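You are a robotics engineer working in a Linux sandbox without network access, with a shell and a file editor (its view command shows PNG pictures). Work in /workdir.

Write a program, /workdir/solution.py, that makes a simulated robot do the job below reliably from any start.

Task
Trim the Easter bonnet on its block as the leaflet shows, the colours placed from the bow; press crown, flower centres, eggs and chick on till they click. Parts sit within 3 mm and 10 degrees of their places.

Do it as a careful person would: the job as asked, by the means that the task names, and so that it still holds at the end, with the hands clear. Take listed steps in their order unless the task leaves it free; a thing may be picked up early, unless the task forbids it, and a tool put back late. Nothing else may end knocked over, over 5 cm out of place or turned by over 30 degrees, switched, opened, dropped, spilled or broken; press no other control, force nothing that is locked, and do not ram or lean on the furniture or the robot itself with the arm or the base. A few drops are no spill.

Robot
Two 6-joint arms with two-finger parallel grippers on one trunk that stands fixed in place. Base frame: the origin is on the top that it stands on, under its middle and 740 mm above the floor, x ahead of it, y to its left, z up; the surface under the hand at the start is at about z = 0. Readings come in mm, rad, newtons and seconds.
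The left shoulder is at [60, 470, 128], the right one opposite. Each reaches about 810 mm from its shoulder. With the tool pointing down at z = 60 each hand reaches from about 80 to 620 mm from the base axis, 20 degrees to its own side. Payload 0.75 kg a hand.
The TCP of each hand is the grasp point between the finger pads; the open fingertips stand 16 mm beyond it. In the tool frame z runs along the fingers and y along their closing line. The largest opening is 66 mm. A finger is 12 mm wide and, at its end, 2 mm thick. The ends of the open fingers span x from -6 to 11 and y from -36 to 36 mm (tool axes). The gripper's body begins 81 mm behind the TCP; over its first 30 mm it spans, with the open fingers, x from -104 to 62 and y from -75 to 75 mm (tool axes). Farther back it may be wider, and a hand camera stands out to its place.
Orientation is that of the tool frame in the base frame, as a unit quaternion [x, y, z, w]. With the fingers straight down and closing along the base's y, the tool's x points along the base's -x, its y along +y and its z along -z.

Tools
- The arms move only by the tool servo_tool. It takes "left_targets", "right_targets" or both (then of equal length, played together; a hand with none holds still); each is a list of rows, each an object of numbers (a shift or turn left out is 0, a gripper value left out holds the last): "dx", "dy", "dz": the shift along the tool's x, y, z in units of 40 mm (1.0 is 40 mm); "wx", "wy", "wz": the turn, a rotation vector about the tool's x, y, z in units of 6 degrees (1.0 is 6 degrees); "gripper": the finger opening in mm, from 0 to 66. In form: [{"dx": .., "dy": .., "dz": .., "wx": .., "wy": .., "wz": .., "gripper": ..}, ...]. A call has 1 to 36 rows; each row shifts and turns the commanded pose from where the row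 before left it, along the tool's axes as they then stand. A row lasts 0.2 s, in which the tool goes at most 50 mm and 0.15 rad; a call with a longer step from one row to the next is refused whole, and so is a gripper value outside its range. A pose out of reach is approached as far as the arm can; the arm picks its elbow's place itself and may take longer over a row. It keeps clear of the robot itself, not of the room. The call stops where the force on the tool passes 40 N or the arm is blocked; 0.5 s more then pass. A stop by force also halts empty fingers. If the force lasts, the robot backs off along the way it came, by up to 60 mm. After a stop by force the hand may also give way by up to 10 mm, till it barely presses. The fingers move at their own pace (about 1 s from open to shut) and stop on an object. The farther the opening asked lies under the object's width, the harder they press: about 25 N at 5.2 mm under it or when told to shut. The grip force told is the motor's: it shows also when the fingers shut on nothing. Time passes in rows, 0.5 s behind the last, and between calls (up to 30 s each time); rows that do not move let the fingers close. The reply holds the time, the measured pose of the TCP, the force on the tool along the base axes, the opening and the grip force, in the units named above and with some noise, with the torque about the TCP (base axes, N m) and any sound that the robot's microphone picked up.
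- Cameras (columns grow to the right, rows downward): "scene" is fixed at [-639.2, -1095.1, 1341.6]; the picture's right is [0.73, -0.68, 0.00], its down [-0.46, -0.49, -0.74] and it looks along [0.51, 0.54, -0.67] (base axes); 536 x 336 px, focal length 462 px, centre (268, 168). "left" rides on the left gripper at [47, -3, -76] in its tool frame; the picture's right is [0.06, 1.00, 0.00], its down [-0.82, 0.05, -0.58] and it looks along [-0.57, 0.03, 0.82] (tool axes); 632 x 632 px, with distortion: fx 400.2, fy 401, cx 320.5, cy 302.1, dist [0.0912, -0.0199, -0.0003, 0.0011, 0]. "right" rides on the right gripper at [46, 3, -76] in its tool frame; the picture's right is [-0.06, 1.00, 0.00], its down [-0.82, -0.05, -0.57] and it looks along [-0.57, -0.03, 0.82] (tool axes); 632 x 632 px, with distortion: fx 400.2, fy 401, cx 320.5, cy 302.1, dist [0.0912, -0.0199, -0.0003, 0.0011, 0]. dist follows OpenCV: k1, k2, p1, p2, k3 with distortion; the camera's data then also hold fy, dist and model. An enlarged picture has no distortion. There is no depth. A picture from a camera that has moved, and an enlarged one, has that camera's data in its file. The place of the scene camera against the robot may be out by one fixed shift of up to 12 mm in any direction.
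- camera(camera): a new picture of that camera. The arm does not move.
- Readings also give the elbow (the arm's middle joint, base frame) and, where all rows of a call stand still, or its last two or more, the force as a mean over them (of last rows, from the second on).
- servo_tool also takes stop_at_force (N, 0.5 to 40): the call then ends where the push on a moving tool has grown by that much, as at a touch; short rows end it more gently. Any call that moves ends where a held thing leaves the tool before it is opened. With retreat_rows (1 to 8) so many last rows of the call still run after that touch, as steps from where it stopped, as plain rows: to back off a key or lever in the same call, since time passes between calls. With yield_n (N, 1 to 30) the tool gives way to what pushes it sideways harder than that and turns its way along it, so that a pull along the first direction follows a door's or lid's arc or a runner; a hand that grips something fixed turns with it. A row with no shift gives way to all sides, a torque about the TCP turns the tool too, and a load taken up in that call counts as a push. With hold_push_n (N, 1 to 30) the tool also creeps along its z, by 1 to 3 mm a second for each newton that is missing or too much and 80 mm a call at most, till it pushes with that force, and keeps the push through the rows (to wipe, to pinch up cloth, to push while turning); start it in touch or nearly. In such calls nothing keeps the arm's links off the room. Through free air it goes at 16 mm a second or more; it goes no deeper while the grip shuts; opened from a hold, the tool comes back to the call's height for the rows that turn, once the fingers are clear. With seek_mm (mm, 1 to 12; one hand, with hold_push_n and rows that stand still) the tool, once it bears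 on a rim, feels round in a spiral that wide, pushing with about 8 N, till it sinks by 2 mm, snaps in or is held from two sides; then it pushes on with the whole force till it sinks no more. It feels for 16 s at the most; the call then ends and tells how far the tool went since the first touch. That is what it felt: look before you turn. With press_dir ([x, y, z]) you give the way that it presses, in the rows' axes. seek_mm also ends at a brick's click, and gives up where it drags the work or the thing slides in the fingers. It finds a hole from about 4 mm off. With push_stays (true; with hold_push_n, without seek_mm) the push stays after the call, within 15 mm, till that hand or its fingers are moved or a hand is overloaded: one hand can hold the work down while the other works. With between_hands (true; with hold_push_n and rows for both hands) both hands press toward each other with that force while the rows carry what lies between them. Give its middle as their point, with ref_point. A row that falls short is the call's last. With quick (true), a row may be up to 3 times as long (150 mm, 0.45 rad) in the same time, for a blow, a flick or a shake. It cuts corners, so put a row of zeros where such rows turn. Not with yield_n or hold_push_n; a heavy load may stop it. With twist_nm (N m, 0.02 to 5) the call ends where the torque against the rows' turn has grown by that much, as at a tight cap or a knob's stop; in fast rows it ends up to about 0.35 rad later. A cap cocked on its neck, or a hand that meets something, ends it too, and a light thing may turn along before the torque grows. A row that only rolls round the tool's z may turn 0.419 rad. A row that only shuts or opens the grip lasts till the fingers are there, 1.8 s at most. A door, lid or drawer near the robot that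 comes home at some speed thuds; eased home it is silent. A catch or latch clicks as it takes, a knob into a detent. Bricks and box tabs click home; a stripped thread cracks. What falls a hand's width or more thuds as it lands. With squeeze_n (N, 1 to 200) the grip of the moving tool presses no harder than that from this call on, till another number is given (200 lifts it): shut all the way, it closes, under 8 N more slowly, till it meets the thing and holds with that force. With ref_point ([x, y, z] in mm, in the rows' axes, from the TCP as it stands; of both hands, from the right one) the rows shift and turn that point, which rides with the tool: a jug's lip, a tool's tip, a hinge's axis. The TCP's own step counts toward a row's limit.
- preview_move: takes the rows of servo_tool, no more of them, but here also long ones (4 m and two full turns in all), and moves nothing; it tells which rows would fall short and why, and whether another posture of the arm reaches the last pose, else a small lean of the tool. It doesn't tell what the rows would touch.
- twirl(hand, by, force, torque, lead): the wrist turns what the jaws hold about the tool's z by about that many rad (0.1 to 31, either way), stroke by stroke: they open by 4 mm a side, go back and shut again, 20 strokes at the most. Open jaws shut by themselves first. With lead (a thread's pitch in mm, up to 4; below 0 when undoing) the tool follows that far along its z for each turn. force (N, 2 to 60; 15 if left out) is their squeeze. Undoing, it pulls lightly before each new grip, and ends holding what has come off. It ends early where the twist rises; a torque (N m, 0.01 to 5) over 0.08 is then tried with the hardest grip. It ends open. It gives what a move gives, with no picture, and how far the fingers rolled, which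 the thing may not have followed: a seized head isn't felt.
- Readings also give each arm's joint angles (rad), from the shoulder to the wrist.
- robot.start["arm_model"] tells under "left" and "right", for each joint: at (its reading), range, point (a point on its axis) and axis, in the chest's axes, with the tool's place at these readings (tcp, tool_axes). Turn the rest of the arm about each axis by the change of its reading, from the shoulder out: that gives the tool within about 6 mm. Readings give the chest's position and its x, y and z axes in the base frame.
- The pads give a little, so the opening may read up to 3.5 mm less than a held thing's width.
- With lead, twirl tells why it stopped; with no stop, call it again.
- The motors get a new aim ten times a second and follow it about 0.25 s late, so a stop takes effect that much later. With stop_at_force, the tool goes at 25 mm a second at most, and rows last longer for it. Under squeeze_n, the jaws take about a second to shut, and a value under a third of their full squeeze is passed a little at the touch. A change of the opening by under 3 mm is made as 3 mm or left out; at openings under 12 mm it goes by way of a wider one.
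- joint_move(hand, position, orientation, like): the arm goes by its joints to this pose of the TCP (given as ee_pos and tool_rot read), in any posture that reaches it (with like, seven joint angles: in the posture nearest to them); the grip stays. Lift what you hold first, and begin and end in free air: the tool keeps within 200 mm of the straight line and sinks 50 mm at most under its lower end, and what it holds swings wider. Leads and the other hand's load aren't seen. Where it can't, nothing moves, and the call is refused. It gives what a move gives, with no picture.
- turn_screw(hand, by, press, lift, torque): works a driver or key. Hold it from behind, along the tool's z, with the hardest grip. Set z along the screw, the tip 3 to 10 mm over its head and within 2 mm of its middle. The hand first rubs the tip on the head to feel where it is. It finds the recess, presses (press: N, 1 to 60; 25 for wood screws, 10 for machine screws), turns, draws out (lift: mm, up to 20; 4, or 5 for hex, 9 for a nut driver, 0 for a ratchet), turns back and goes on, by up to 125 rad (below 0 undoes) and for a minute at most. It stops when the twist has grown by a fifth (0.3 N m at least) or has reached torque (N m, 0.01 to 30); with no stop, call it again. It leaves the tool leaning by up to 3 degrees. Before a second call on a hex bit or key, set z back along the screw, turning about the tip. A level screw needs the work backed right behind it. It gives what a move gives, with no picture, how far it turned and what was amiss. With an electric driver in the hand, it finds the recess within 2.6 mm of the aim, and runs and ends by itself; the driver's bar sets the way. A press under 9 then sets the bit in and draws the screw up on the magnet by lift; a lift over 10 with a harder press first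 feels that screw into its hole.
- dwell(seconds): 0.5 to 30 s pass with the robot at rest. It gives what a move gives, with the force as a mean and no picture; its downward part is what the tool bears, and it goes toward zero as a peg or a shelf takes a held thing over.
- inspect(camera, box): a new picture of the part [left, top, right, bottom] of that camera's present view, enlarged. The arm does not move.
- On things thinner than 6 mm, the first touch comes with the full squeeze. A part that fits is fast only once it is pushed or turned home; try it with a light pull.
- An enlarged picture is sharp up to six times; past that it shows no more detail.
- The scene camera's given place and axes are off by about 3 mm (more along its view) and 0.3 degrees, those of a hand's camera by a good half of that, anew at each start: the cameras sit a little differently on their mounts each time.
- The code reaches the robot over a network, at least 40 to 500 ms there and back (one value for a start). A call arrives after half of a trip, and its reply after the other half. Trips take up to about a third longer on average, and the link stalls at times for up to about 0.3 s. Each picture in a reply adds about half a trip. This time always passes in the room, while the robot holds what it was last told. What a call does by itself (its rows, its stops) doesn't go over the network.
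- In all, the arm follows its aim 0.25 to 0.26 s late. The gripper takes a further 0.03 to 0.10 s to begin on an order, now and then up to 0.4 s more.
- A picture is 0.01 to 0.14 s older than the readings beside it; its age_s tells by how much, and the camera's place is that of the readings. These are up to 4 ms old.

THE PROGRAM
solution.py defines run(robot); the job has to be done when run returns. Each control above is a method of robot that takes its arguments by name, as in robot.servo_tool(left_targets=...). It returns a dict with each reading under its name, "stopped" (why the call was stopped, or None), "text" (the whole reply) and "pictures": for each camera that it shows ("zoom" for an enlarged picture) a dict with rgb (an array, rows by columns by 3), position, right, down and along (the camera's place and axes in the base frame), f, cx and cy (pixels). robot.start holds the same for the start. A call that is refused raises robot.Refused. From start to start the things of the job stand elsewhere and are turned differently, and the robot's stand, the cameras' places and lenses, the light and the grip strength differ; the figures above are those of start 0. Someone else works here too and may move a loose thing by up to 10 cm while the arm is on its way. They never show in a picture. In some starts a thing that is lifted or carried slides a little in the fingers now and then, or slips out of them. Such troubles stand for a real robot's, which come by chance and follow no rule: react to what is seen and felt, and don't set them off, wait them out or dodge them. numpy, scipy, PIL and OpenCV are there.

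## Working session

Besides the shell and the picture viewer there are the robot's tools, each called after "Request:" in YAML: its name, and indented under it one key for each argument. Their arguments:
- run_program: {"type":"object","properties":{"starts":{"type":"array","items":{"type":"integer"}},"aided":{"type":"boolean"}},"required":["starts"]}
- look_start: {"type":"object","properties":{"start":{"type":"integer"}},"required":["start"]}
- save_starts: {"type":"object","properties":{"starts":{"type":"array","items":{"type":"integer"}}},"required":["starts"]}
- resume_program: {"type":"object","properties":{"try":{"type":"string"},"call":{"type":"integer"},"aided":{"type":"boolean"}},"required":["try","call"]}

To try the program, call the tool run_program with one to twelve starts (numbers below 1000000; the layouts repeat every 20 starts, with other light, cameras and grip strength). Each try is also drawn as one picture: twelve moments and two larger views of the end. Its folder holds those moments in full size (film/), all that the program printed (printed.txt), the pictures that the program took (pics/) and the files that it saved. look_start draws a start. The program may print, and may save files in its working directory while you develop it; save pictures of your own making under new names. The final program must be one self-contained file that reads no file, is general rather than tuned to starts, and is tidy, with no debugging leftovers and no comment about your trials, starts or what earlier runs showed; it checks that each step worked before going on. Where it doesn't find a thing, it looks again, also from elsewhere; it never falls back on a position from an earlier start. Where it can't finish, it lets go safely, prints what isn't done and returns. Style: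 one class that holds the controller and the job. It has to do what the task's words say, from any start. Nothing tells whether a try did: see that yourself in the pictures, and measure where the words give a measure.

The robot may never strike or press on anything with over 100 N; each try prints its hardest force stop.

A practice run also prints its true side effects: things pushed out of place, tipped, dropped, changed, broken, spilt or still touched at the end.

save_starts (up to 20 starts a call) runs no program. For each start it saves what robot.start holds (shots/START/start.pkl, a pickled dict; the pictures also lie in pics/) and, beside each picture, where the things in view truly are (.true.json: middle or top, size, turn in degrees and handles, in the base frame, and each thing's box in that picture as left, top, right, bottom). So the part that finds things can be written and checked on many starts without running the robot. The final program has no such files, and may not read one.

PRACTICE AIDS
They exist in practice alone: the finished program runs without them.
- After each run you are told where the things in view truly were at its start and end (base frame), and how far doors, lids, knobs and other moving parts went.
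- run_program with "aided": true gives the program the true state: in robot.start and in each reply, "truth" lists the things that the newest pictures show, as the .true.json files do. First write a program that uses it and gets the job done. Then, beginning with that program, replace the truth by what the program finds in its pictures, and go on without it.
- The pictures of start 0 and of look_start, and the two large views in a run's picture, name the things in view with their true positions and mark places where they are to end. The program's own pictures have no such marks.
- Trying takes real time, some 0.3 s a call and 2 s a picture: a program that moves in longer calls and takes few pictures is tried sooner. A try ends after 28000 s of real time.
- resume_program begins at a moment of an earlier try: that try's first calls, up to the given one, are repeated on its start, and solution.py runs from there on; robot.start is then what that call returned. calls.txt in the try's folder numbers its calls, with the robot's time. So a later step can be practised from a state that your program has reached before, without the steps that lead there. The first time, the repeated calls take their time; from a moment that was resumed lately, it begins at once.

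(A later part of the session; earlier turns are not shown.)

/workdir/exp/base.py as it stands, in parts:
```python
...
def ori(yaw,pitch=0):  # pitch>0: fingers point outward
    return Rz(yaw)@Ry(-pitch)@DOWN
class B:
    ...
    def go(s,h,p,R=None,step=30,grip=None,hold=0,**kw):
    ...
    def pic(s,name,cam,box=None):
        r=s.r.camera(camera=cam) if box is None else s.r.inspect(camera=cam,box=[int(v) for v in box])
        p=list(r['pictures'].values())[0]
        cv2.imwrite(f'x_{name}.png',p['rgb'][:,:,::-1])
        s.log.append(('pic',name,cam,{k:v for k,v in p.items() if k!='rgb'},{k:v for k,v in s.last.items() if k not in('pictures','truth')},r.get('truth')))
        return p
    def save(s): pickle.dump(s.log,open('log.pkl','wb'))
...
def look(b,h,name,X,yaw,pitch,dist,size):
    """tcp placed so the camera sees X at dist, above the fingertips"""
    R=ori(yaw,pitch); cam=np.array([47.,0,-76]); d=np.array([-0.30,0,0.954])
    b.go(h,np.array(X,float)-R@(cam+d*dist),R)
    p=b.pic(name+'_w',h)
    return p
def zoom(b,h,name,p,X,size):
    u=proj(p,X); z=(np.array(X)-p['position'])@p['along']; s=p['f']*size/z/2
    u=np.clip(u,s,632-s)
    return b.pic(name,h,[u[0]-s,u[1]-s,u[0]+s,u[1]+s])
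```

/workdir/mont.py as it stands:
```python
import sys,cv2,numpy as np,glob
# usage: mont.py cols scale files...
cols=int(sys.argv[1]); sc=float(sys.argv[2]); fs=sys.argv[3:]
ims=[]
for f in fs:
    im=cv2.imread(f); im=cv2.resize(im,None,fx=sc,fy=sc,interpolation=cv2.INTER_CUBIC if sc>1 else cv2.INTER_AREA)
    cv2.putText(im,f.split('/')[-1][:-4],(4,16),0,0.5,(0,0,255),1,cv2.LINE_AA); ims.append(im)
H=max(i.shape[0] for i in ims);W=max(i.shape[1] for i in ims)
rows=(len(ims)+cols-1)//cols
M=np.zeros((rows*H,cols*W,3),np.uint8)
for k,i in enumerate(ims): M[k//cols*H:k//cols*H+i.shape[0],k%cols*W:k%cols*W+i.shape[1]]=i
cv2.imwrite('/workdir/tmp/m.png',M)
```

Request:
run_program:
  starts: [1]
  aided: true

```text
start 1: the program ran to its end; ended at 31 s after 28 calls; force stops 0; side effects: none; picture: runs/005_start1/film.png
truly, at the start (base frame, mm): wooden hat block middle [333.0, 22.0, 34.0], turned -109.0 degrees; bonnet brim middle [273.0, 273.0, 13.0], turned 158.0 degrees; lilac hatband middle [484.0, 201.0, 7.0], turned 101.0 degrees; yarn nest middle [496.0, 314.0, 7.0], turned 171.0 degrees; felt leaf ring middle [232.0, -133.0, 6.0], turned -94.0 degrees; large pink flower middle [404.0, -320.0, 9.0], turned -6.0 degrees; small purple flower middle [444.0, -392.0, 9.0], turned 35.0 degrees; felt leaf ring middle [215.0, -341.0, 6.0], turned -99.0 degrees; large lilac flower middle [292.0, -342.0, 9.0], turned 165.0 degrees; small white flower middle [154.0, -62.0, 9.0], turned -121.0 degrees; felt leaf ring middle [141.0, -223.0, 6.0], turned 149.0 degrees; large purple flower middle [307.0, -158.0, 9.0], turned -5.0 degrees; small pink flower middle [283.0, -244.0, 9.0], turned -179.0 degrees; bonnet crown middle [480.0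, 63.0, 26.0], turned -98.0 degrees; felt chick middle [480.0, 393.0, 12.0], turned 7.0 degrees; flower centre middle [419.0, 244.0, 8.0], turned -168.0 degrees
truly, at the end (base frame, mm): wooden hat block middle [333.0, 22.0, 34.0], turned -109.0 degrees; bonnet brim middle [273.0, 273.0, 13.0], turned 158.0 degrees; lilac hatband middle [484.0, 201.0, 7.0], turned 101.0 degrees; yarn nest middle [496.0, 314.0, 7.0], turned 171.0 degrees; felt leaf ring middle [232.0, -133.0, 6.0], turned -94.0 degrees; large pink flower middle [404.0, -320.0, 9.0], turned -6.0 degrees; small purple flower middle [444.0, -392.0, 9.0], turned 35.0 degrees; felt leaf ring middle [215.0, -341.0, 6.0], turned -99.0 degrees; large lilac flower middle [292.0, -342.0, 9.0], turned 165.0 degrees; small white flower middle [154.0, -62.0, 9.0], turned -121.0 degrees; felt leaf ring middle [141.0, -223.0, 6.0], turned 149.0 degrees; large purple flower middle [307.0, -158.0, 9.0], turned -5.0 degrees; small pink flower middle [283.0, -244.0, 9.0], turned -179.0 degrees; bonnet crown middle [480.0, 63.0, 26.0], turned -98.0 degrees; felt chick middle [480.0, 393.0, 12.0], turned 7.0 degrees; flower centre middle [419.0, 244.0, 8.0], turned -168.0 degrees
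right cmd [480. -70. 170.] err [ 1.1 -2.4 -3.3] [-0.688  0.817 -0.077] F [-5.7, -8.7, -2.2] q [0.941, 0.661, 0.0, 0.899, -0.571, 1.388, 1.25] 66.1
right cmd [ 400. -200.  200.] err [ 1.7  2.6 -5.6] [-0.674  0.45  -0.059] F [5.5, 5.2, 1.0] q [0.703, 0.166, 0.0, 1.482, -0.065, 1.346, 0.363] 66.1
right cmd [ 424.232 -312.636   72.583] err [-1.732  0.636 -0.083] [ 0.09  -0.049  0.019] F [-6.6, -2.1, 0.1] q [0.403, 0.419, 0.0, 1.543, 0.016, 1.475, 0.047] 66.1
right cmd [ 424.232 -312.636  132.583] err [ -2.132   0.236 -10.483] [-0.451  1.156  0.188] F [0.9, 0.8, -2.6] q [0.401, 0.38, 0.0, 1.436, 0.016, 1.646, 0.047] 66.1
right cmd [ 341.567 -372.388   76.359] err [1.333 1.788 0.241] [0.312 0.287 0.3  ] F [4.0, 2.2, 1.1] q [0.04, -0.307, 0.0, 2.672, 1.346, 0.468, -1.822] 66.1
right cmd [ 341.567 -372.388  136.359] err [-2.867  1.788 -5.959] [0.514 0.97  0.504] F [0.2, 1.4, -4.1] q [0.038, -0.485, 0.0, 2.574, 0.904, 0.6, -1.312] 66.1
right cmd [ 464.232 -384.636   72.583] err [-2.532 -1.464 -1.383] [ 0.497  0.253 -0.053] F [-6.7, -2.4, 0.0] q [0.22, 0.468, 0.0, 1.468, -0.028, 1.504, -0.124] 66.1
right cmd [ 464.232 -384.636  132.583] err [ -0.932  -1.064 -12.783] [ 0.093  1.598 -0.368] F [0.9, -0.8, -3.2] q [0.22, 0.443, 0.0, 1.344, -0.028, 1.677, -0.124] 66.1
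right cmd [ 381.567 -444.388   76.359] err [2.133 2.888 0.641] [0.004 0.128 0.553] F [2.2, 0.6, 1.0] q [-0.284, -0.141, 0.0, 2.512, 1.216, 0.682, -1.951] 66.1
right cmd [ 381.567 -444.388  136.359] err [-2.067  3.988 -6.059] [0.919 0.733 0.379] F [0.4, 1.0, -3.5] q [-0.291, -0.293, 0.0, 2.431, 0.986, 0.806, -1.634] 66.1
right cmd [ 235.232 -333.636   69.583] err [ 1.668 -2.564  0.117] [ 0.277 -0.362  0.123] F [-3.2, -3.3, -0.6] q [0.586, -0.096, 0.0, 2.274, 0.073, 1.246, 0.199] 66.1
right cmd [ 235.232 -333.636  129.583] err [-0.632 -3.364 -5.783] [-0.251  0.483 -0.054] F [0.9, -0.2, -3.7] q [0.586, -0.187, 0.0, 2.168, 0.072, 1.461, 0.22] 66.1
right cmd [ 152.567 -393.388   73.359] err [18.433 13.388 10.741] [-6.045 10.528 -3.312] F [2.7, 1.9, 2.8] q [0.67, -1.239, 0.0, 2.911, 0.012, 0.894, 0.035] 66.1
right cmd [ 152.567 -393.388  133.359] err [26.433 17.788  5.241] [-6.184 10.596 -3.34 ] F [-3.5, -0.7, -3.4] q [0.637, -1.189, 0.0, 2.723, 0.03, 1.035, 0.0] 66.1
right cmd [ 350. -250.  200.] err [ 40.8  10.3 -44.3] [-6.205 11.014 -2.933] F [-5.2, -3.4, -1.3] q [0.607, 0.199, 0.0, 1.557, 0.002, 1.433, 0.133] 66.1
```

```bash
cd /workdir; python3 mont.py 4 0.7 $(ls -d runs/* | tail -1)/x_*.png
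```

```text
(no output)
```

View /workdir/tmp/m.png

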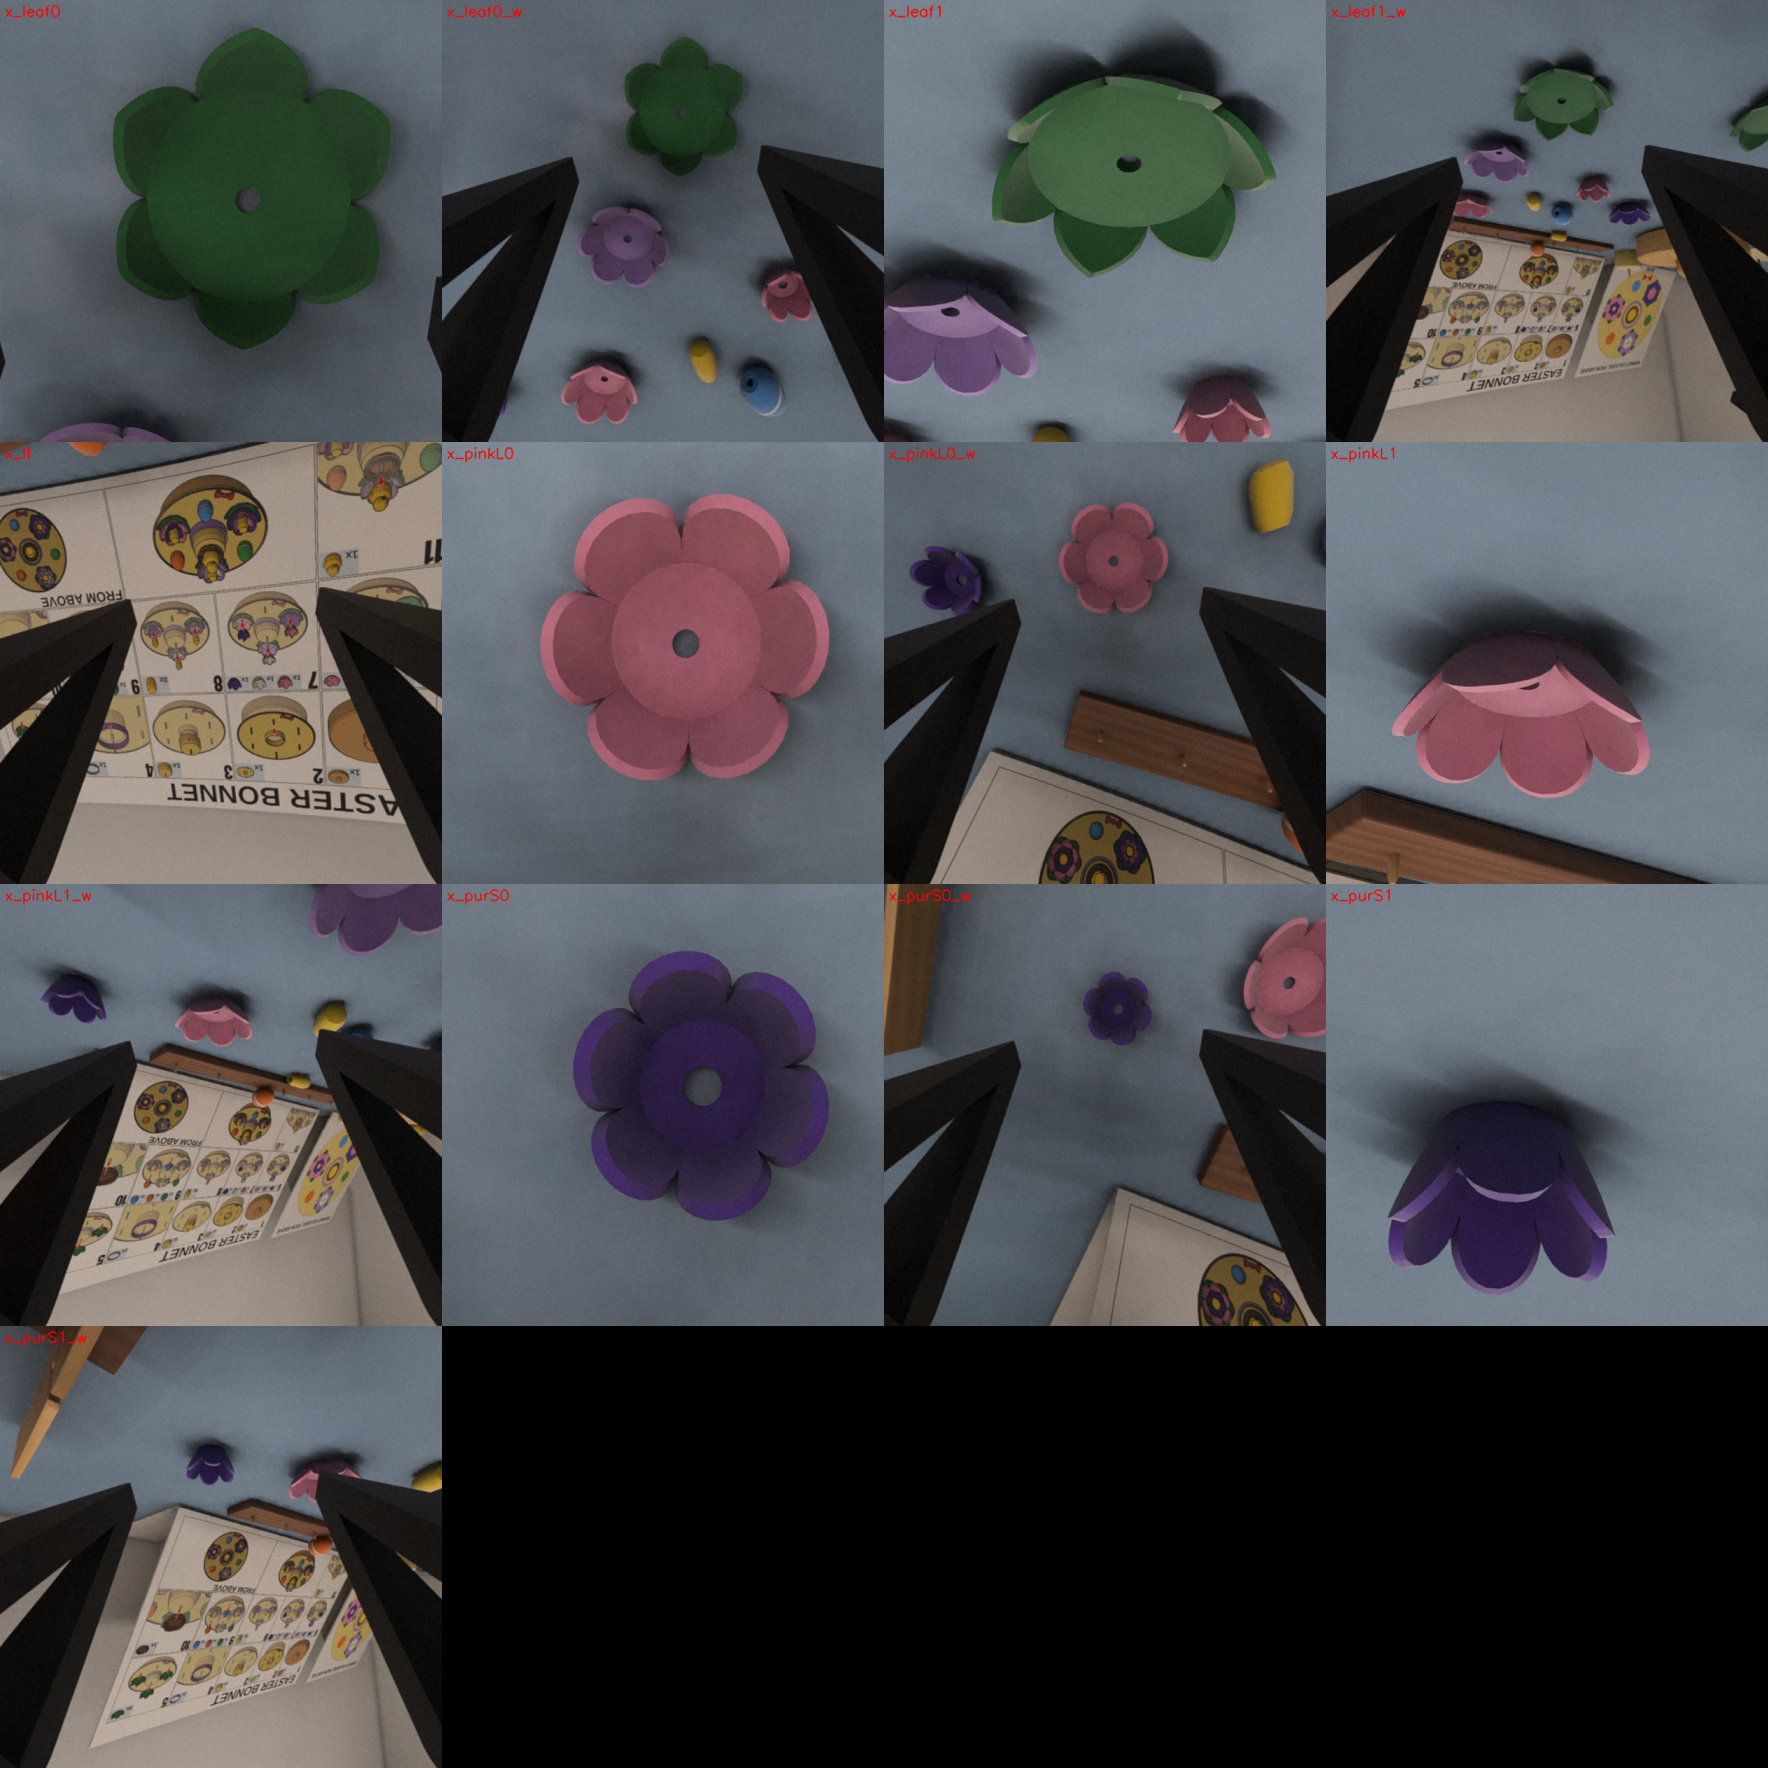

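```bash
cd /workdir; cat > exp/e3.py <<'E'
def run(robot):
    b=B(robot)
    b.go('right',[480,-70,170],ori(-15,35))
    b.pic('lf_a','right',[200,30,400,230])
    b.go('right',[480,-130,170],ori(-25,35))
    b.pic('lf_bw','right')
    b.pic('lf_b','right',[200,30,400,230])
    b.go('right',[400,-200,200],ori(20,10))
    for name,X,size in [('eggc',[372,-232,10],100)]:
        for k,(yaw,pitch) in enumerate([(20,-17),(70,50),(-20,45)]):
            p=look(b,'right',f'{name}{k}',X,yaw,pitch,150 if k==0 else 190,size)
            zoom(b,'right',f'{name}{k}',p,X,size)
            b.go('right',b.cmd['right'][0]+[0,0,60])
    b.go('right',[350,-250,200],ori(30,10))
    for name,X,size,views in [('chick',[480,393,12],65,[(0,-17),(5,50),(-60,45)]),('nest',[496,314,7],70,[(-15,-17),(-15,40)]),('cen',[419,244,8],50,[(-25,-17),(10,50)]),('band',[484,201,7],90,[(-25,-10),(-25,40)]),('crown',[480,63,26],95,[(-40,0),(-20,50)])]:
        for k,(yaw,pitch) in enumerate(views):
            p=look(b,'left',f'{name}{k}',X,yaw,pitch,160 if k==0 else 200,size)
            zoom(b,'left',f'{name}{k}',p,X,size)
            b.go('left',b.cmd['left'][0]+[0,0,60])
    b.save()
E
cat exp/base.py exp/e3.py > solution.py
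```

```text
(no output)
```

Request:
run_program:
  starts: [1]
  aided: true

```text
start 1: the program crashed; ended at 49 s after 54 calls; force stops 0; side effects: hat chart is still touched; picture: runs/006_start1/film.png
truly, at the start (base frame, mm): wooden hat block middle [333.0, 22.0, 34.0], turned -109.0 degrees; bonnet brim middle [273.0, 273.0, 13.0], turned 158.0 degrees; lilac hatband middle [484.0, 201.0, 7.0], turned 101.0 degrees; yarn nest middle [496.0, 314.0, 7.0], turned 171.0 degrees; felt leaf ring middle [232.0, -133.0, 6.0], turned -94.0 degrees; large pink flower middle [404.0, -320.0, 9.0], turned -6.0 degrees; small purple flower middle [444.0, -392.0, 9.0], turned 35.0 degrees; felt leaf ring middle [215.0, -341.0, 6.0], turned -99.0 degrees; large lilac flower middle [292.0, -342.0, 9.0], turned 165.0 degrees; small white flower middle [154.0, -62.0, 9.0], turned -121.0 degrees; felt leaf ring middle [141.0, -223.0, 6.0], turned 149.0 degrees; large purple flower middle [307.0, -158.0, 9.0], turned -5.0 degrees; small pink flower middle [283.0, -244.0, 9.0], turned -179.0 degrees; bonnet crown middle [480.0, 63.0, 26.0], turned -98.0 degrees; felt chick middle [480.0, 393.0, 12.0], turned 7.0 degrees; flower centre middle [419.0, 244.0, 8.0], turned -168.0 degrees
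truly, at the end (base frame, mm): wooden hat block middle [333.0, 22.0, 34.0], turned -109.0 degrees; bonnet brim middle [273.0, 273.0, 13.0], turned 158.0 degrees; lilac hatband middle [484.0, 201.0, 7.0], turned 101.0 degrees; yarn nest middle [496.0, 314.0, 7.0], turned 171.0 degrees; felt leaf ring middle [232.0, -133.0, 6.0], turned -94.0 degrees; large pink flower middle [404.0, -320.0, 9.0], turned -6.0 degrees; small purple flower middle [444.0, -392.0, 9.0], turned 35.0 degrees; felt leaf ring middle [215.0, -341.0, 6.0], turned -99.0 degrees; large lilac flower middle [292.0, -342.0, 9.0], turned 165.0 degrees; small white flower middle [154.0, -62.0, 9.0], turned -121.0 degrees; felt leaf ring middle [141.0, -223.0, 6.0], turned 149.0 degrees; large purple flower middle [307.0, -158.0, 9.0], turned -5.0 degrees; small pink flower middle [283.0, -244.0, 9.0], turned -179.0 degrees; bonnet crown middle [480.0, 63.0, 26.0], turned -98.0 degrees; felt chick middle [480.0, 393.0, 12.0], turned 7.0 degrees; flower centre middle [419.0, 244.0, 8.0], turned -168.0 degrees
.25, 0.225, 2.131, 0.857] 66.1
left cmd [415.103 335.676  86.586] err [ 73.697 -31.876  42.414] [-0.747 -3.186 50.961] F [6.4, -4.1, -0.5] q [0.654, 0.241, 0.0, 1.777, -0.848, 1.042, 1.71] 66.1
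left cmd [415.103 335.676 146.586] err [ 68.797 -28.176  35.914] [-0.311 -3.287 51.143] F [0.5, 0.3, -3.0] q [0.658, 0.162, 0.0, 1.7, -0.794, 1.159, 1.583] 66.1
left cmd [438.441 234.934  81.584] err [130.959  24.866  62.016] [-1.187 -9.734 51.497] F [-9.6, 1.9, 1.3] q [0.351, 0.951, 0.0, 0.321, 0.12, 1.943, 0.85] 66.1
left cmd [438.441 234.934 141.584] err [128.859  25.766  -1.084] [-0.648 -8.765 51.215] F [6.2, -3.2, -0.3] q [0.349, 0.963, 0.0, 0.309, 0.124, 1.962, 0.85] 66.1
left cmd [324.165 227.278  71.833] err [188.635 -53.078  -7.633] [-0.496 -8.854 51.474] F [-7.9, 9.7, 0.9] q [0.876, 0.956, 0.0, 0.88, -0.927, 1.677, 2.077] 66.1
left cmd [324.165 227.278 131.833] err [182.435 -55.578 -22.433] [ 0.644 -8.963 51.88 ] F [-0.6, 0.5, -3.0] q [0.888, 0.913, 0.0, 0.817, -0.942, 1.768, 1.988] 66.1
left cmd [495.169 195.792  82.649] err [102.331  34.408  40.251] [  0.591 -17.736  52.656] F [-18.3, 0.0, 15.5] q [0.454, 1.025, 0.0, 0.246, -0.103, 1.798, 0.916] 64.0
left cmd [495.169 195.792 142.649] err [102.731  40.008 -18.049] [  0.812 -17.54   53.233] F [-2.3, -4.0, 6.4] q [0.445, 1.007, 0.0, 0.278, -0.103, 1.791, 0.918] 65.5
left cmd [408.096 236.395  86.586] err [145.004 -16.595 -23.886] [ -0.534 -20.53   56.94 ] F [-3.0, 0.0, 12.7] q [0.777, 0.668, 0.0, 1.475, -1.215, 1.101, 2.025] 65.5
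Traceback (most recent call last):
  File "solution.py", line 73, in run
    zoom(b,'left',f'{name}{k}',p,X,size)
    ~~~~^^^^^^^^^^^^^^^^^^^^^^^^^^^^^^^^
  File "solution.py", line 55, in zoom
    return b.pic(name,h,[u[0]-s,u[1]-s,u[0]+s,u[1]+s])
           ~~~~~^^^^^^^^^^^^^^^^^^^^^^^^^^^^^^^^^^^^^^
  File "solution.py", line 37, in pic
    r=s.r.camera(camera=cam) if box is None else s.r.inspect(camera=cam,box=[int(v) for v in box])
                                                 ~~~~~~~~~~~^^^^^^^^^^^^^^^^^^^^^^^^^^^^^^^^^^^^^^
Refused: -1301 is not a number from 0 to 632
```

```bash
cd /workdir; python3 mont.py 4 0.7 $(ls $(ls -d runs/* | tail -1)/x_*.png | grep -v '_w.png' | grep -v bw)
```

```text
(no output)
```

View /workdir/tmp/m.png

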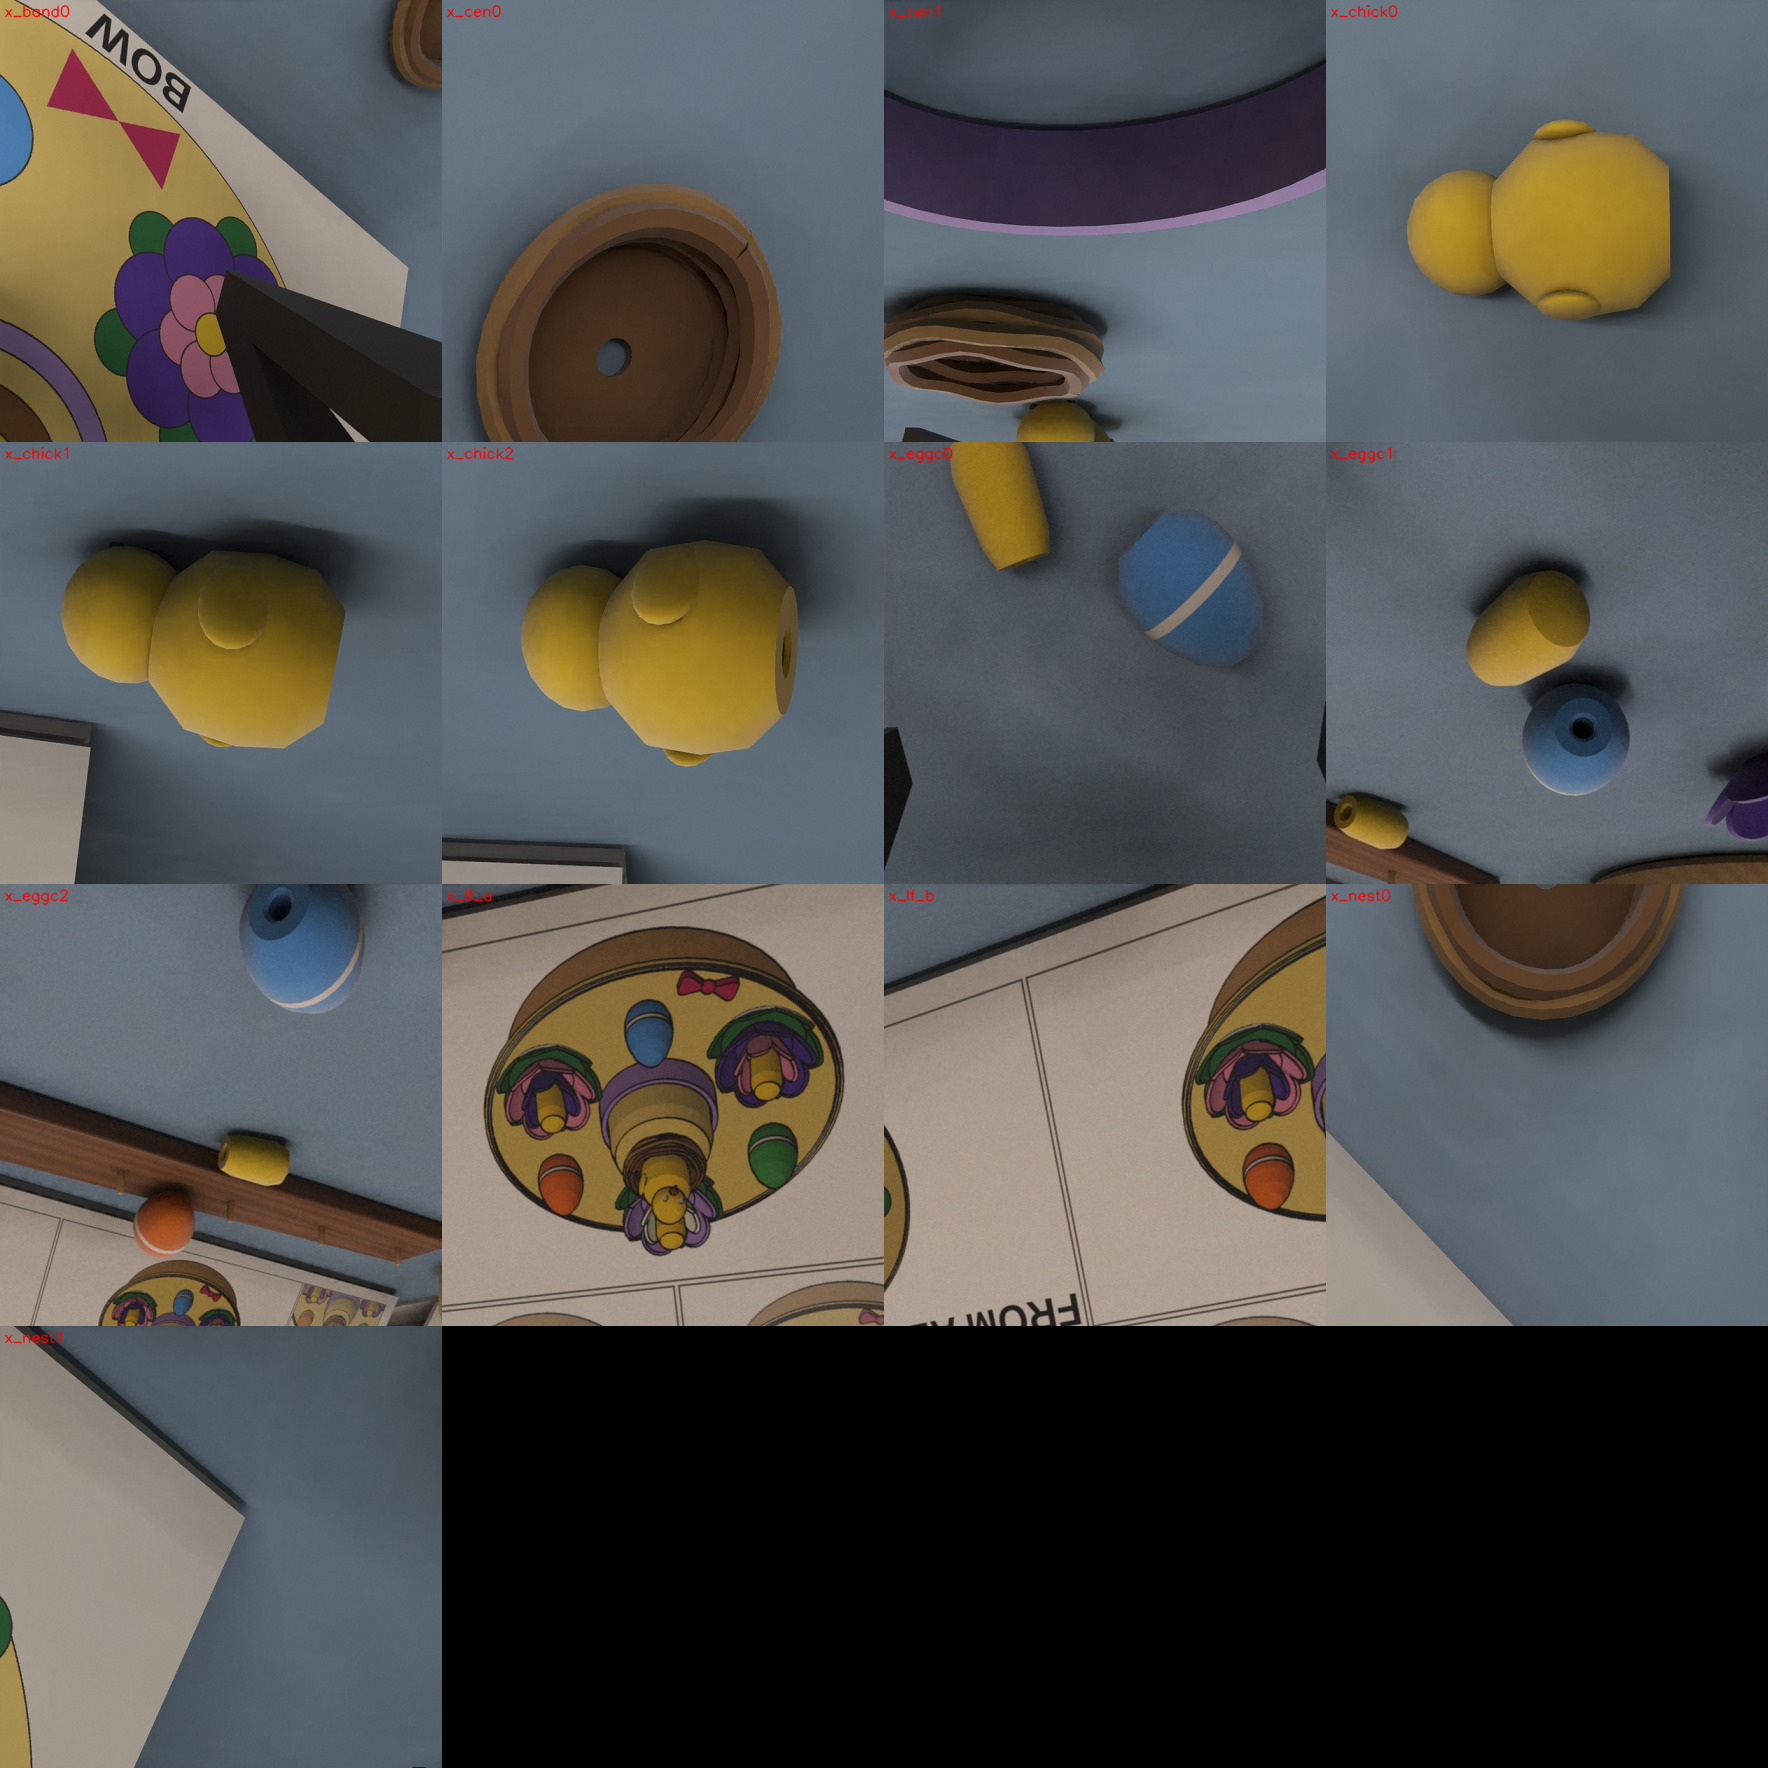

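```bash
cd /workdir; cat > exp/base.py <<'E'
import numpy as np, cv2, json, pickle, time
from scipy.spatial.transform import Rotation as Rot
np.set_printoptions(precision=3,suppress=True,linewidth=200)
DOWN=np.array([[-1.,0,0],[0,1,0],[0,0,-1]])
def rz(a): c,s=np.cos(a),np.sin(a); return np.array([[c,-s,0],[s,c,0],[0,0,1.]])
def ry(a): c,s=np.cos(a),np.sin(a); return np.array([[c,0,s],[0,1.,0],[-s,0,c]])
def ori(yaw,pitch=0,roll=0): return rz(np.radians(yaw))@ry(-np.radians(pitch))@DOWN@rz(np.radians(roll))
SH={'left':np.array([60.,470,128]),'right':np.array([60.,-470,128])}
SG={'left':np.array([-1,1,1,-1,1,-1.]),'right':np.ones(6)}
LO=np.array([-3.054,-1.815,0.035,-3.054,-1.83,-3.054]);HI=np.array([3.054,1.2217,3.106,3.054,2.199,3.054])
def chain(h,q):
    R1=rz(q[0]);R2=R1@ry(q[1]);E=SH[h]+R2@[59.5,0,300];R3=R2@ry(q[2]);W=E+300*R3[:,2]
    R4=R3@rz(q[3]);R5=R4@ry(q[4]);R6=R5@rz(q[5]);p=W+199.8*R6[:,2]
    ax=np.array([[0,0,1.],R1[:,1],R1[:,1],R3[:,2],R4[:,1],R5[:,2]]);pt=np.array([SH[h],SH[h],E,W,W,W])
    return p,R6,ax,pt
def fk(h,q): return chain(h,q)[:2]
def jac(h,q):
    p,R,ax,pt=chain(h,q); return np.vstack([np.cross(ax,p-pt).T,ax.T])
def ik(h,p,R,near=None):
    W=np.asarray(p,float)-199.8*R[:,2]-SH[h];q1=np.arctan2(W[1],W[0]);r=np.hypot(W[0],W[1]);D=np.hypot(r,W[2])
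    L1=np.hypot(59.5,300);a0=np.arctan2(59.5,300);c=(D*D-L1*L1-9e4)/(600*L1)
    if abs(c)>1: return None
    e=np.arccos(c);u=np.arctan2(r,W[2])-np.arctan2(300*np.sin(e),L1+300*np.cos(e));q2=u-a0;q3=e+a0
    M=(rz(q1)@ry(q2+q3)).T@R;q5=np.arccos(np.clip(M[2,2],-1,1));q4=np.arctan2(M[1,2],M[0,2]);q6=np.arctan2(M[2,1],-M[2,0])
    return np.array([q1,q2,q3,q4,q5,q6])
class B:
    def __init__(s,robot):
        s.r=robot; s.last=robot.start; s.qc={h:s.q(h) for h in('left','right')}; s.log=[]; s.verbose=True
        s.log.append(('start',{k:v for k,v in robot.start.items() if k!='pictures'}))
    def pose(s,h): return np.array(s.last[h+'_ee_pos'],float),Rot.from_quat(s.last[h+'_tool_rot']).as_matrix()
    def q(s,h): return ik(h,*s.pose(h))
    def rows(s,h,qs,grip=None):
        rows=[];p0,R0=fk(h,s.qc[h])
        for q in qs:
            p,R=fk(h,q);d=R0.T@(p-p0)/40;w=np.degrees(Rot.from_matrix(R0.T@R).as_rotvec())/6
            row=dict(zip(['dx','dy','dz','wx','wy','wz'],map(float,[*d,*w])))
            if grip is not None: row['gripper']=grip
            rows.append(row);p0,R0=p,R
        return rows
    def play(s,h,qs,grip=None,**kw):
        for i in range(0,len(qs),36):
            s.last=s.r.servo_tool(**{h+'_targets':s.rows(h,qs[i:i+36],grip)},**kw); s.qc[h]=qs[i:i+36][-1]
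            if s.last['stopped']: print('STOP',s.last['stopped'])
        s.log.append(('go',h,s.qc[h].copy(),{k:v for k,v in s.last.items() if k not in('pictures','truth')}))
        if s.verbose:
            pm,Rm=s.pose(h);p,R=fk(h,s.qc[h])
            print(h,'cmd',p,'err',pm-p,np.degrees(Rot.from_matrix(Rm@R.T).as_rotvec()),'F',s.last[h+'_force'],'q',s.q(h),s.last[h+'_grip_width'])
    def goq(s,h,q,step=35,grip=None,hold=0,**kw):
        q0=s.qc[h];ts=np.linspace(0,1,11);P=[fk(h,q0+t*(q-q0)) for t in ts]
        n=10*max(max(np.linalg.norm(a[0]-b[0])/step,Rot.from_matrix(a[1].T@b[1]).magnitude()/0.13) for a,b in zip(P,P[1:]))
        n=int(np.ceil(max(n,1,np.abs(q-q0).max()/0.15)))
        s.play(h,[q0+(q-q0)*min(1,(i+1)/n) for i in range(n+hold)],grip,**kw)
    def go(s,h,p,R=None,**kw):
        if R is None: R=fk(h,s.qc[h])[1]
        q=ik(h,p,R)
        if q is None or (q<LO).any() or (q>HI).any() or q[4]<0.25 or q[2]<0.4: print('UNREACHABLE',p,q); return False
        s.goq(h,q,**kw); return True
    def line(s,h,d,step=10,grip=None,hold=0,**kw):
        p,R=fk(h,s.qc[h]);n=int(np.ceil(max(1,np.linalg.norm(d)/step)))
        s.play(h,[ik(h,p+np.array(d)*min(1,(i+1)/n),R) for i in range(n+hold)],grip,**kw)
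    def pic(s,name,cam,box=None):
        r=s.r.camera(camera=cam) if box is None else s.r.inspect(camera=cam,box=[int(v) for v in box])
        p=list(r['pictures'].values())[0]
        cv2.imwrite(f'x_{name}.png',p['rgb'][:,:,::-1])
        s.log.append(('pic',name,cam,{k:v for k,v in p.items() if k!='rgb'},{k:v for k,v in s.last.items() if k not in('pictures','truth')},r.get('truth'),{h:v.copy() for h,v in s.qc.items()}))
        return p
    def save(s): pickle.dump(s.log,open('log.pkl','wb'))
def proj(p,X):
    d=np.asarray(X,float)-p['position']; z=d@p['along']
    return np.stack([p['cx']+p['f']*(d@p['right'])/z,p['cy']+p['f']*(d@p['down'])/z],-1)
def az(h,X): return np.degrees(np.arctan2(X[1]-SH[h][1],X[0]-SH[h][0]))
def look(b,h,X,yaw,pitch,dist,roll=0):
    R=ori(yaw,pitch,roll); cam=np.array([47.,0,-76]); d=np.array([-0.30,0,0.954])
    return b.go(h,np.array(X,float)-R@(cam+d*dist),R)
def zoom(b,h,name,p,X,size):
    u=proj(p,X); z=(np.array(X)-p['position'])@p['along']; s=min(315,p['f']*size/z/2)
    u=np.clip(u,s,632-s)
    return b.pic(name,h,[u[0]-s,u[1]-s,u[0]+s,u[1]+s])
E
cat > exp/e4.py <<'E'
def run(robot):
    b=B(robot); t0=time.time()
    h='right'
    b.go(h,[330,-100,170],ori(55,15)); q0=b.qc[h].copy(); b.verbose=False
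    for j in range(6):
        for k in [1,2,3,4,5,4,3,2,1,0,-1,-2,-3,-4,-5,-4,-3,-2,-1,0]:
            q=q0.copy();q[j]+=0.008*k; b.play(h,[q])
    print('t',time.time()-t0)
    b.verbose=True
    b.line(h,[0,0,40])
    for i in range(4):
        b.play(h,[b.qc[h]]*10)
    b.line(h,[0,0,-40])
    for i in range(4):
        b.play(h,[b.qc[h]]*10)
    print('t',time.time()-t0)
    b.save()
E
cat exp/base.py exp/e4.py > solution.py
```

```text
(no output)
```

Request:
run_program:
  starts: [1,13]
  aided: true

```text
start 1: the program ran to its end; ended at 116 s after 131 calls; force stops 0; side effects: none; picture: runs/007_start1/film.png
truly, at the start (base frame, mm): wooden hat block middle [333.0, 22.0, 34.0], turned -109.0 degrees; bonnet brim middle [273.0, 273.0, 13.0], turned 158.0 degrees; lilac hatband middle [484.0, 201.0, 7.0], turned 101.0 degrees; yarn nest middle [496.0, 314.0, 7.0], turned 171.0 degrees; felt leaf ring middle [232.0, -133.0, 6.0], turned -94.0 degrees; large pink flower middle [404.0, -320.0, 9.0], turned -6.0 degrees; small purple flower middle [444.0, -392.0, 9.0], turned 35.0 degrees; felt leaf ring middle [215.0, -341.0, 6.0], turned -99.0 degrees; large lilac flower middle [292.0, -342.0, 9.0], turned 165.0 degrees; small white flower middle [154.0, -62.0, 9.0], turned -121.0 degrees; felt leaf ring middle [141.0, -223.0, 6.0], turned 149.0 degrees; large purple flower middle [307.0, -158.0, 9.0], turned -5.0 degrees; small pink flower middle [283.0, -244.0, 9.0], turned -179.0 degrees; bonnet crown middle [480.0, 63.0, 26.0], turned -98.0 degrees; felt chick middle [480.0, 393.0, 12.0], turned 7.0 degrees; flower centre middle [419.0, 244.0, 8.0], turned -168.0 degrees
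truly, at the end (base frame, mm): wooden hat block middle [333.0, 22.0, 34.0], turned -109.0 degrees; bonnet brim middle [273.0, 273.0, 13.0], turned 158.0 degrees; lilac hatband middle [484.0, 201.0, 7.0], turned 101.0 degrees; yarn nest middle [496.0, 314.0, 7.0], turned 171.0 degrees; felt leaf ring middle [232.0, -133.0, 6.0], turned -94.0 degrees; small purple flower middle [444.0, -392.0, 9.0], turned 35.0 degrees; felt leaf ring middle [215.0, -341.0, 6.0], turned -99.0 degrees; small white flower middle [154.0, -62.0, 9.0], turned -121.0 degrees; felt leaf ring middle [141.0, -223.0, 6.0], turned 149.0 degrees; large purple flower middle [307.0, -158.0, 9.0], turned -5.0 degrees; small pink flower middle [283.0, -244.0, 9.0], turned -179.0 degrees; bonnet crown middle [480.0, 63.0, 26.0], turned -98.0 degrees; felt chick middle [480.0, 393.0, 12.0], turned 7.0 degrees; flower centre middle [419.0, 244.0, 8.0], turned -168.0 degrees; orange felt egg middle [497.0, -158.0, 22.0], turned 141.0 degrees; flower centre middle [451.0, -149.0, 8.0], turned -152.0 degrees
right cmd [ 330. -100.  170.] err [ 2.5 -2.7  4.5] [-0.007 -0.39  -0.619] F [0.8, 0.7, 2.6] q [ 0.933  0.167  1.56  -0.001  1.149 -0.016] 66.1
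t 69.98039412498474
right cmd [ 330. -100.  210.] err [  1.6  -0.8 -11.8] [-1.581  0.439  0.123] F [0.0, -0.8, -2.5] q [ 0.938  0.181  1.456 -0.004  1.269 -0.024] 66.1
right cmd [ 330. -100.  210.] err [  1.6  -0.6 -10.6] [-1.481  0.492  0.136] F [0.1, -0.5, -3.3] q [ 0.938  0.181  1.453 -0.002  1.272 -0.025] 66.1
right cmd [ 330. -100.  210.] err [  1.7  -0.3 -10.1] [-1.428  0.391  0.129] F [0.4, -0.6, -2.6] q [ 0.938  0.18   1.452 -0.003  1.272 -0.025] 66.1
right cmd [ 330. -100.  210.] err [ 1.5 -0.5 -9.4] [-1.428  0.391  0.129] F [0.2, 0.4, -2.3] q [ 0.938  0.179  1.451 -0.003  1.274 -0.024] 66.1
right cmd [ 330. -100.  210.] err [ 1.7  0.1 -9.1] [-1.375  0.29   0.122] F [0.8, 1.2, -1.9] q [ 0.939  0.18   1.449 -0.004  1.273 -0.023] 66.1
right cmd [ 330. -100.  170.] err [1.2 0.1 0.7] [-0.493 -0.42   0.166] F [1.5, 1.7, 2.4] q [ 0.941  0.178  1.557 -0.005  1.148 -0.022] 66.1
right cmd [ 330. -100.  170.] err [ 1.  -0.1 -0. ] [-0.539 -0.333  0.225] F [2.5, 2.6, 1.2] q [ 0.94   0.178  1.558 -0.004  1.148 -0.024] 66.1
right cmd [ 330. -100.  170.] err [ 0.9 -0.2 -0.4] [-0.539 -0.333  0.225] F [-0.1, 0.4, 1.2] q [ 0.94   0.178  1.56  -0.004  1.146 -0.024] 66.1
right cmd [ 330. -100.  170.] err [ 0.8 -0.2 -0.6] [-0.699 -0.271  0.166] F [-0.8, 1.1, 1.3] q [ 0.941  0.18   1.558 -0.005  1.149 -0.022] 66.1
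right cmd [ 330. -100.  170.] err [ 0.8 -0.3 -0.8] [-0.699 -0.271  0.166] F [-0.5, -0.7, 0.9] q [ 0.941  0.18   1.559 -0.005  1.149 -0.022] 66.1
t 80.3782000541687

start 13: the program ran to its end; ended at 128 s after 131 calls; force stops 0; side effects: none; picture: runs/007_start13/film.png
truly, at the start (base frame, mm): wooden hat block middle [301.0, 47.0, 34.0], turned -85.0 degrees; bonnet brim middle [241.0, 282.0, 13.0], turned -115.0 degrees; lilac hatband middle [488.0, 205.0, 7.0], turned -81.0 degrees; yarn nest middle [419.0, 309.0, 7.0], turned -63.0 degrees; felt leaf ring middle [343.0, -140.0, 6.0], turned -82.0 degrees; large pink flower middle [118.0, -146.0, 9.0], turned 91.0 degrees; small purple flower middle [424.0, -250.0, 9.0], turned -141.0 degrees; felt leaf ring middle [245.0, -209.0, 6.0], turned -68.0 degrees; large lilac flower middle [349.0, -281.0, 9.0], turned -67.0 degrees; small white flower middle [130.0, -44.0, 9.0], turned -16.0 degrees; felt leaf ring middle [141.0, -304.0, 6.0], turned -47.0 degrees; large purple flower middle [132.0, 42.0, 9.0], turned 38.0 degrees; small pink flower middle [423.0, -179.0, 9.0], turned -34.0 degrees; bonnet crown middle [430.0, 111.0, 26.0], turned -91.0 degrees; felt chick middle [447.0, 389.0, 12.0], turned 75.0 degrees; flower centre middle [504.0, 52.0, 8.0], turned 119.0 degrees
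truly, at the end (base frame, mm): wooden hat block middle [301.0, 47.0, 34.0], turned -85.0 degrees; bonnet brim middle [241.0, 282.0, 13.0], turned -115.0 degrees; lilac hatband middle [488.0, 205.0, 7.0], turned -81.0 degrees; yarn nest middle [419.0, 309.0, 7.0], turned -63.0 degrees; felt leaf ring middle [343.0, -140.0, 6.0], turned -82.0 degrees; large pink flower middle [118.0, -146.0, 9.0], turned 91.0 degrees; felt leaf ring middle [245.0, -209.0, 6.0], turned -68.0 degrees; large lilac flower middle [349.0, -281.0, 9.0], turned -67.0 degrees; small white flower middle [130.0, -44.0, 9.0], turned -16.0 degrees; felt leaf ring middle [141.0, -304.0, 6.0], turned -47.0 degrees; large purple flower middle [132.0, 42.0, 9.0], turned 38.0 degrees; small pink flower middle [423.0, -179.0, 9.0], turned -34.0 degrees; bonnet crown middle [430.0, 111.0, 26.0], turned -91.0 degrees; felt chick middle [447.0, 389.0, 12.0], turned 75.0 degrees; flower centre middle [504.0, 52.0, 8.0], turned 119.0 degrees; blue felt egg middle [325.0, -367.0, 12.0], turned 128.0 degrees
right cmd [ 330. -100.  170.] err [-1.8 -5.7 -1.4] [-1.221 -0.125 -0.374] F [-3.8, -4.6, -1.4] q [ 0.941  0.166  1.578 -0.012  1.152 -0.011] 66.0
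t 78.30456280708313
right cmd [ 330. -100.  210.] err [  0.5  -0.8 -11.9] [-1.868  0.401  0.458] F [-1.8, -1.7, -4.0] q [ 0.941  0.181  1.456 -0.007  1.273 -0.027] 66.0
right cmd [ 330. -100.  210.] err [  0.6  -0.8 -10.9] [-1.755  0.46   0.371] F [0.7, 0.6, -3.2] q [ 0.94   0.18   1.454 -0.005  1.275 -0.027] 66.0
right cmd [ 330. -100.  210.] err [  0.4  -0.9 -10. ] [-1.702  0.36   0.364] F [-0.5, 1.0, -2.0] q [ 0.941  0.178  1.454 -0.006  1.276 -0.026] 66.0
right cmd [ 330. -100.  210.] err [ 0.8 -0.7 -9.6] [-1.649  0.259  0.357] F [0.4, 0.3, -2.4] q [ 0.941  0.178  1.452 -0.007  1.275 -0.026] 66.0
right cmd [ 330. -100.  210.] err [ 0.9 -0.6 -8.8] [-1.496  0.21   0.363] F [1.9, 0.9, -1.5] q [ 0.94   0.177  1.452 -0.006  1.274 -0.026] 66.0
right cmd [ 330. -100.  170.] err [1.9 1.4 1.8] [-0.346 -0.489  0.325] F [0.4, 0.7, 3.7] q [ 0.94   0.18   1.55  -0.004  1.149 -0.025] 66.0
right cmd [ 330. -100.  170.] err [1.8 1.  0.8] [-0.5   -0.441  0.319] F [1.3, 0.1, 2.7] q [ 0.94   0.181  1.552 -0.005  1.149 -0.025] 66.0
right cmd [ 330. -100.  170.] err [ 1.7  0.9 -0. ] [-0.5   -0.441  0.319] F [0.5, 0.0, 2.1] q [ 0.941  0.181  1.554 -0.005  1.147 -0.025] 66.0
right cmd [ 330. -100.  170.] err [ 1.6  0.8 -0.5] [-0.5   -0.441  0.319] F [-0.5, 0.8, 1.9] q [ 0.941  0.181  1.556 -0.005  1.145 -0.025] 66.0
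right cmd [ 330. -100.  170.] err [ 1.6  0.8 -0.7] [-0.653 -0.392  0.313] F [-0.3, -1.0, 1.2] q [ 0.941  0.183  1.554 -0.006  1.148 -0.024] 66.0
t 88.66158986091614
```

```bash
cd /workdir; ls -lt --time-style=full-iso runs/*/log.pkl | head -3; python3 -c "import matplotlib; print(matplotlib.__version__)"; python3 -c "import scipy,cv2,numpy; print(scipy.__version__,cv2.__version__,numpy.__version__)"; which gcc g++ cc; python3 -c "import torch"; python3 -c "import mujoco"
```

```text
-rw-r--r-- 1 agent agent 255987 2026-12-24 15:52:05.899420653 +0000 runs/007_start13/log.pkl
-rw-r--r-- 1 agent agent 255546 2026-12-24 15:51:58.563420983 +0000 runs/007_start1/log.pkl
-rw-r--r-- 1 agent agent 109607 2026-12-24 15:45:51.789483805 +0000 runs/005_start1/log.pkl
1.16.1 4.12.0 2.3.5Traceback (most recent call last):
  File "<string>", line 1, in <module>
    import matplotlib; print(matplotlib.__version__)
    ^^^^^^^^^^^^^^^^^
ModuleNotFoundError: No module named 'matplotlib'
which: no gcc in (/usr/local/sbin:/usr/local/bin:/usr/sbin:/usr/bin:/sbin:/bin)
which: no g++ in (/usr/local/sbin:/usr/local/bin:/usr/sbin:/usr/bin:/sbin:/bin)
which: no cc in (/usr/local/sbin:/usr/local/bin:/usr/sbin:/usr/bin:/sbin:/bin)
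Traceback (most recent call last):
  File "<string>", line 1, in <module>
    import torch
ModuleNotFoundError: No module named 'torch'
```

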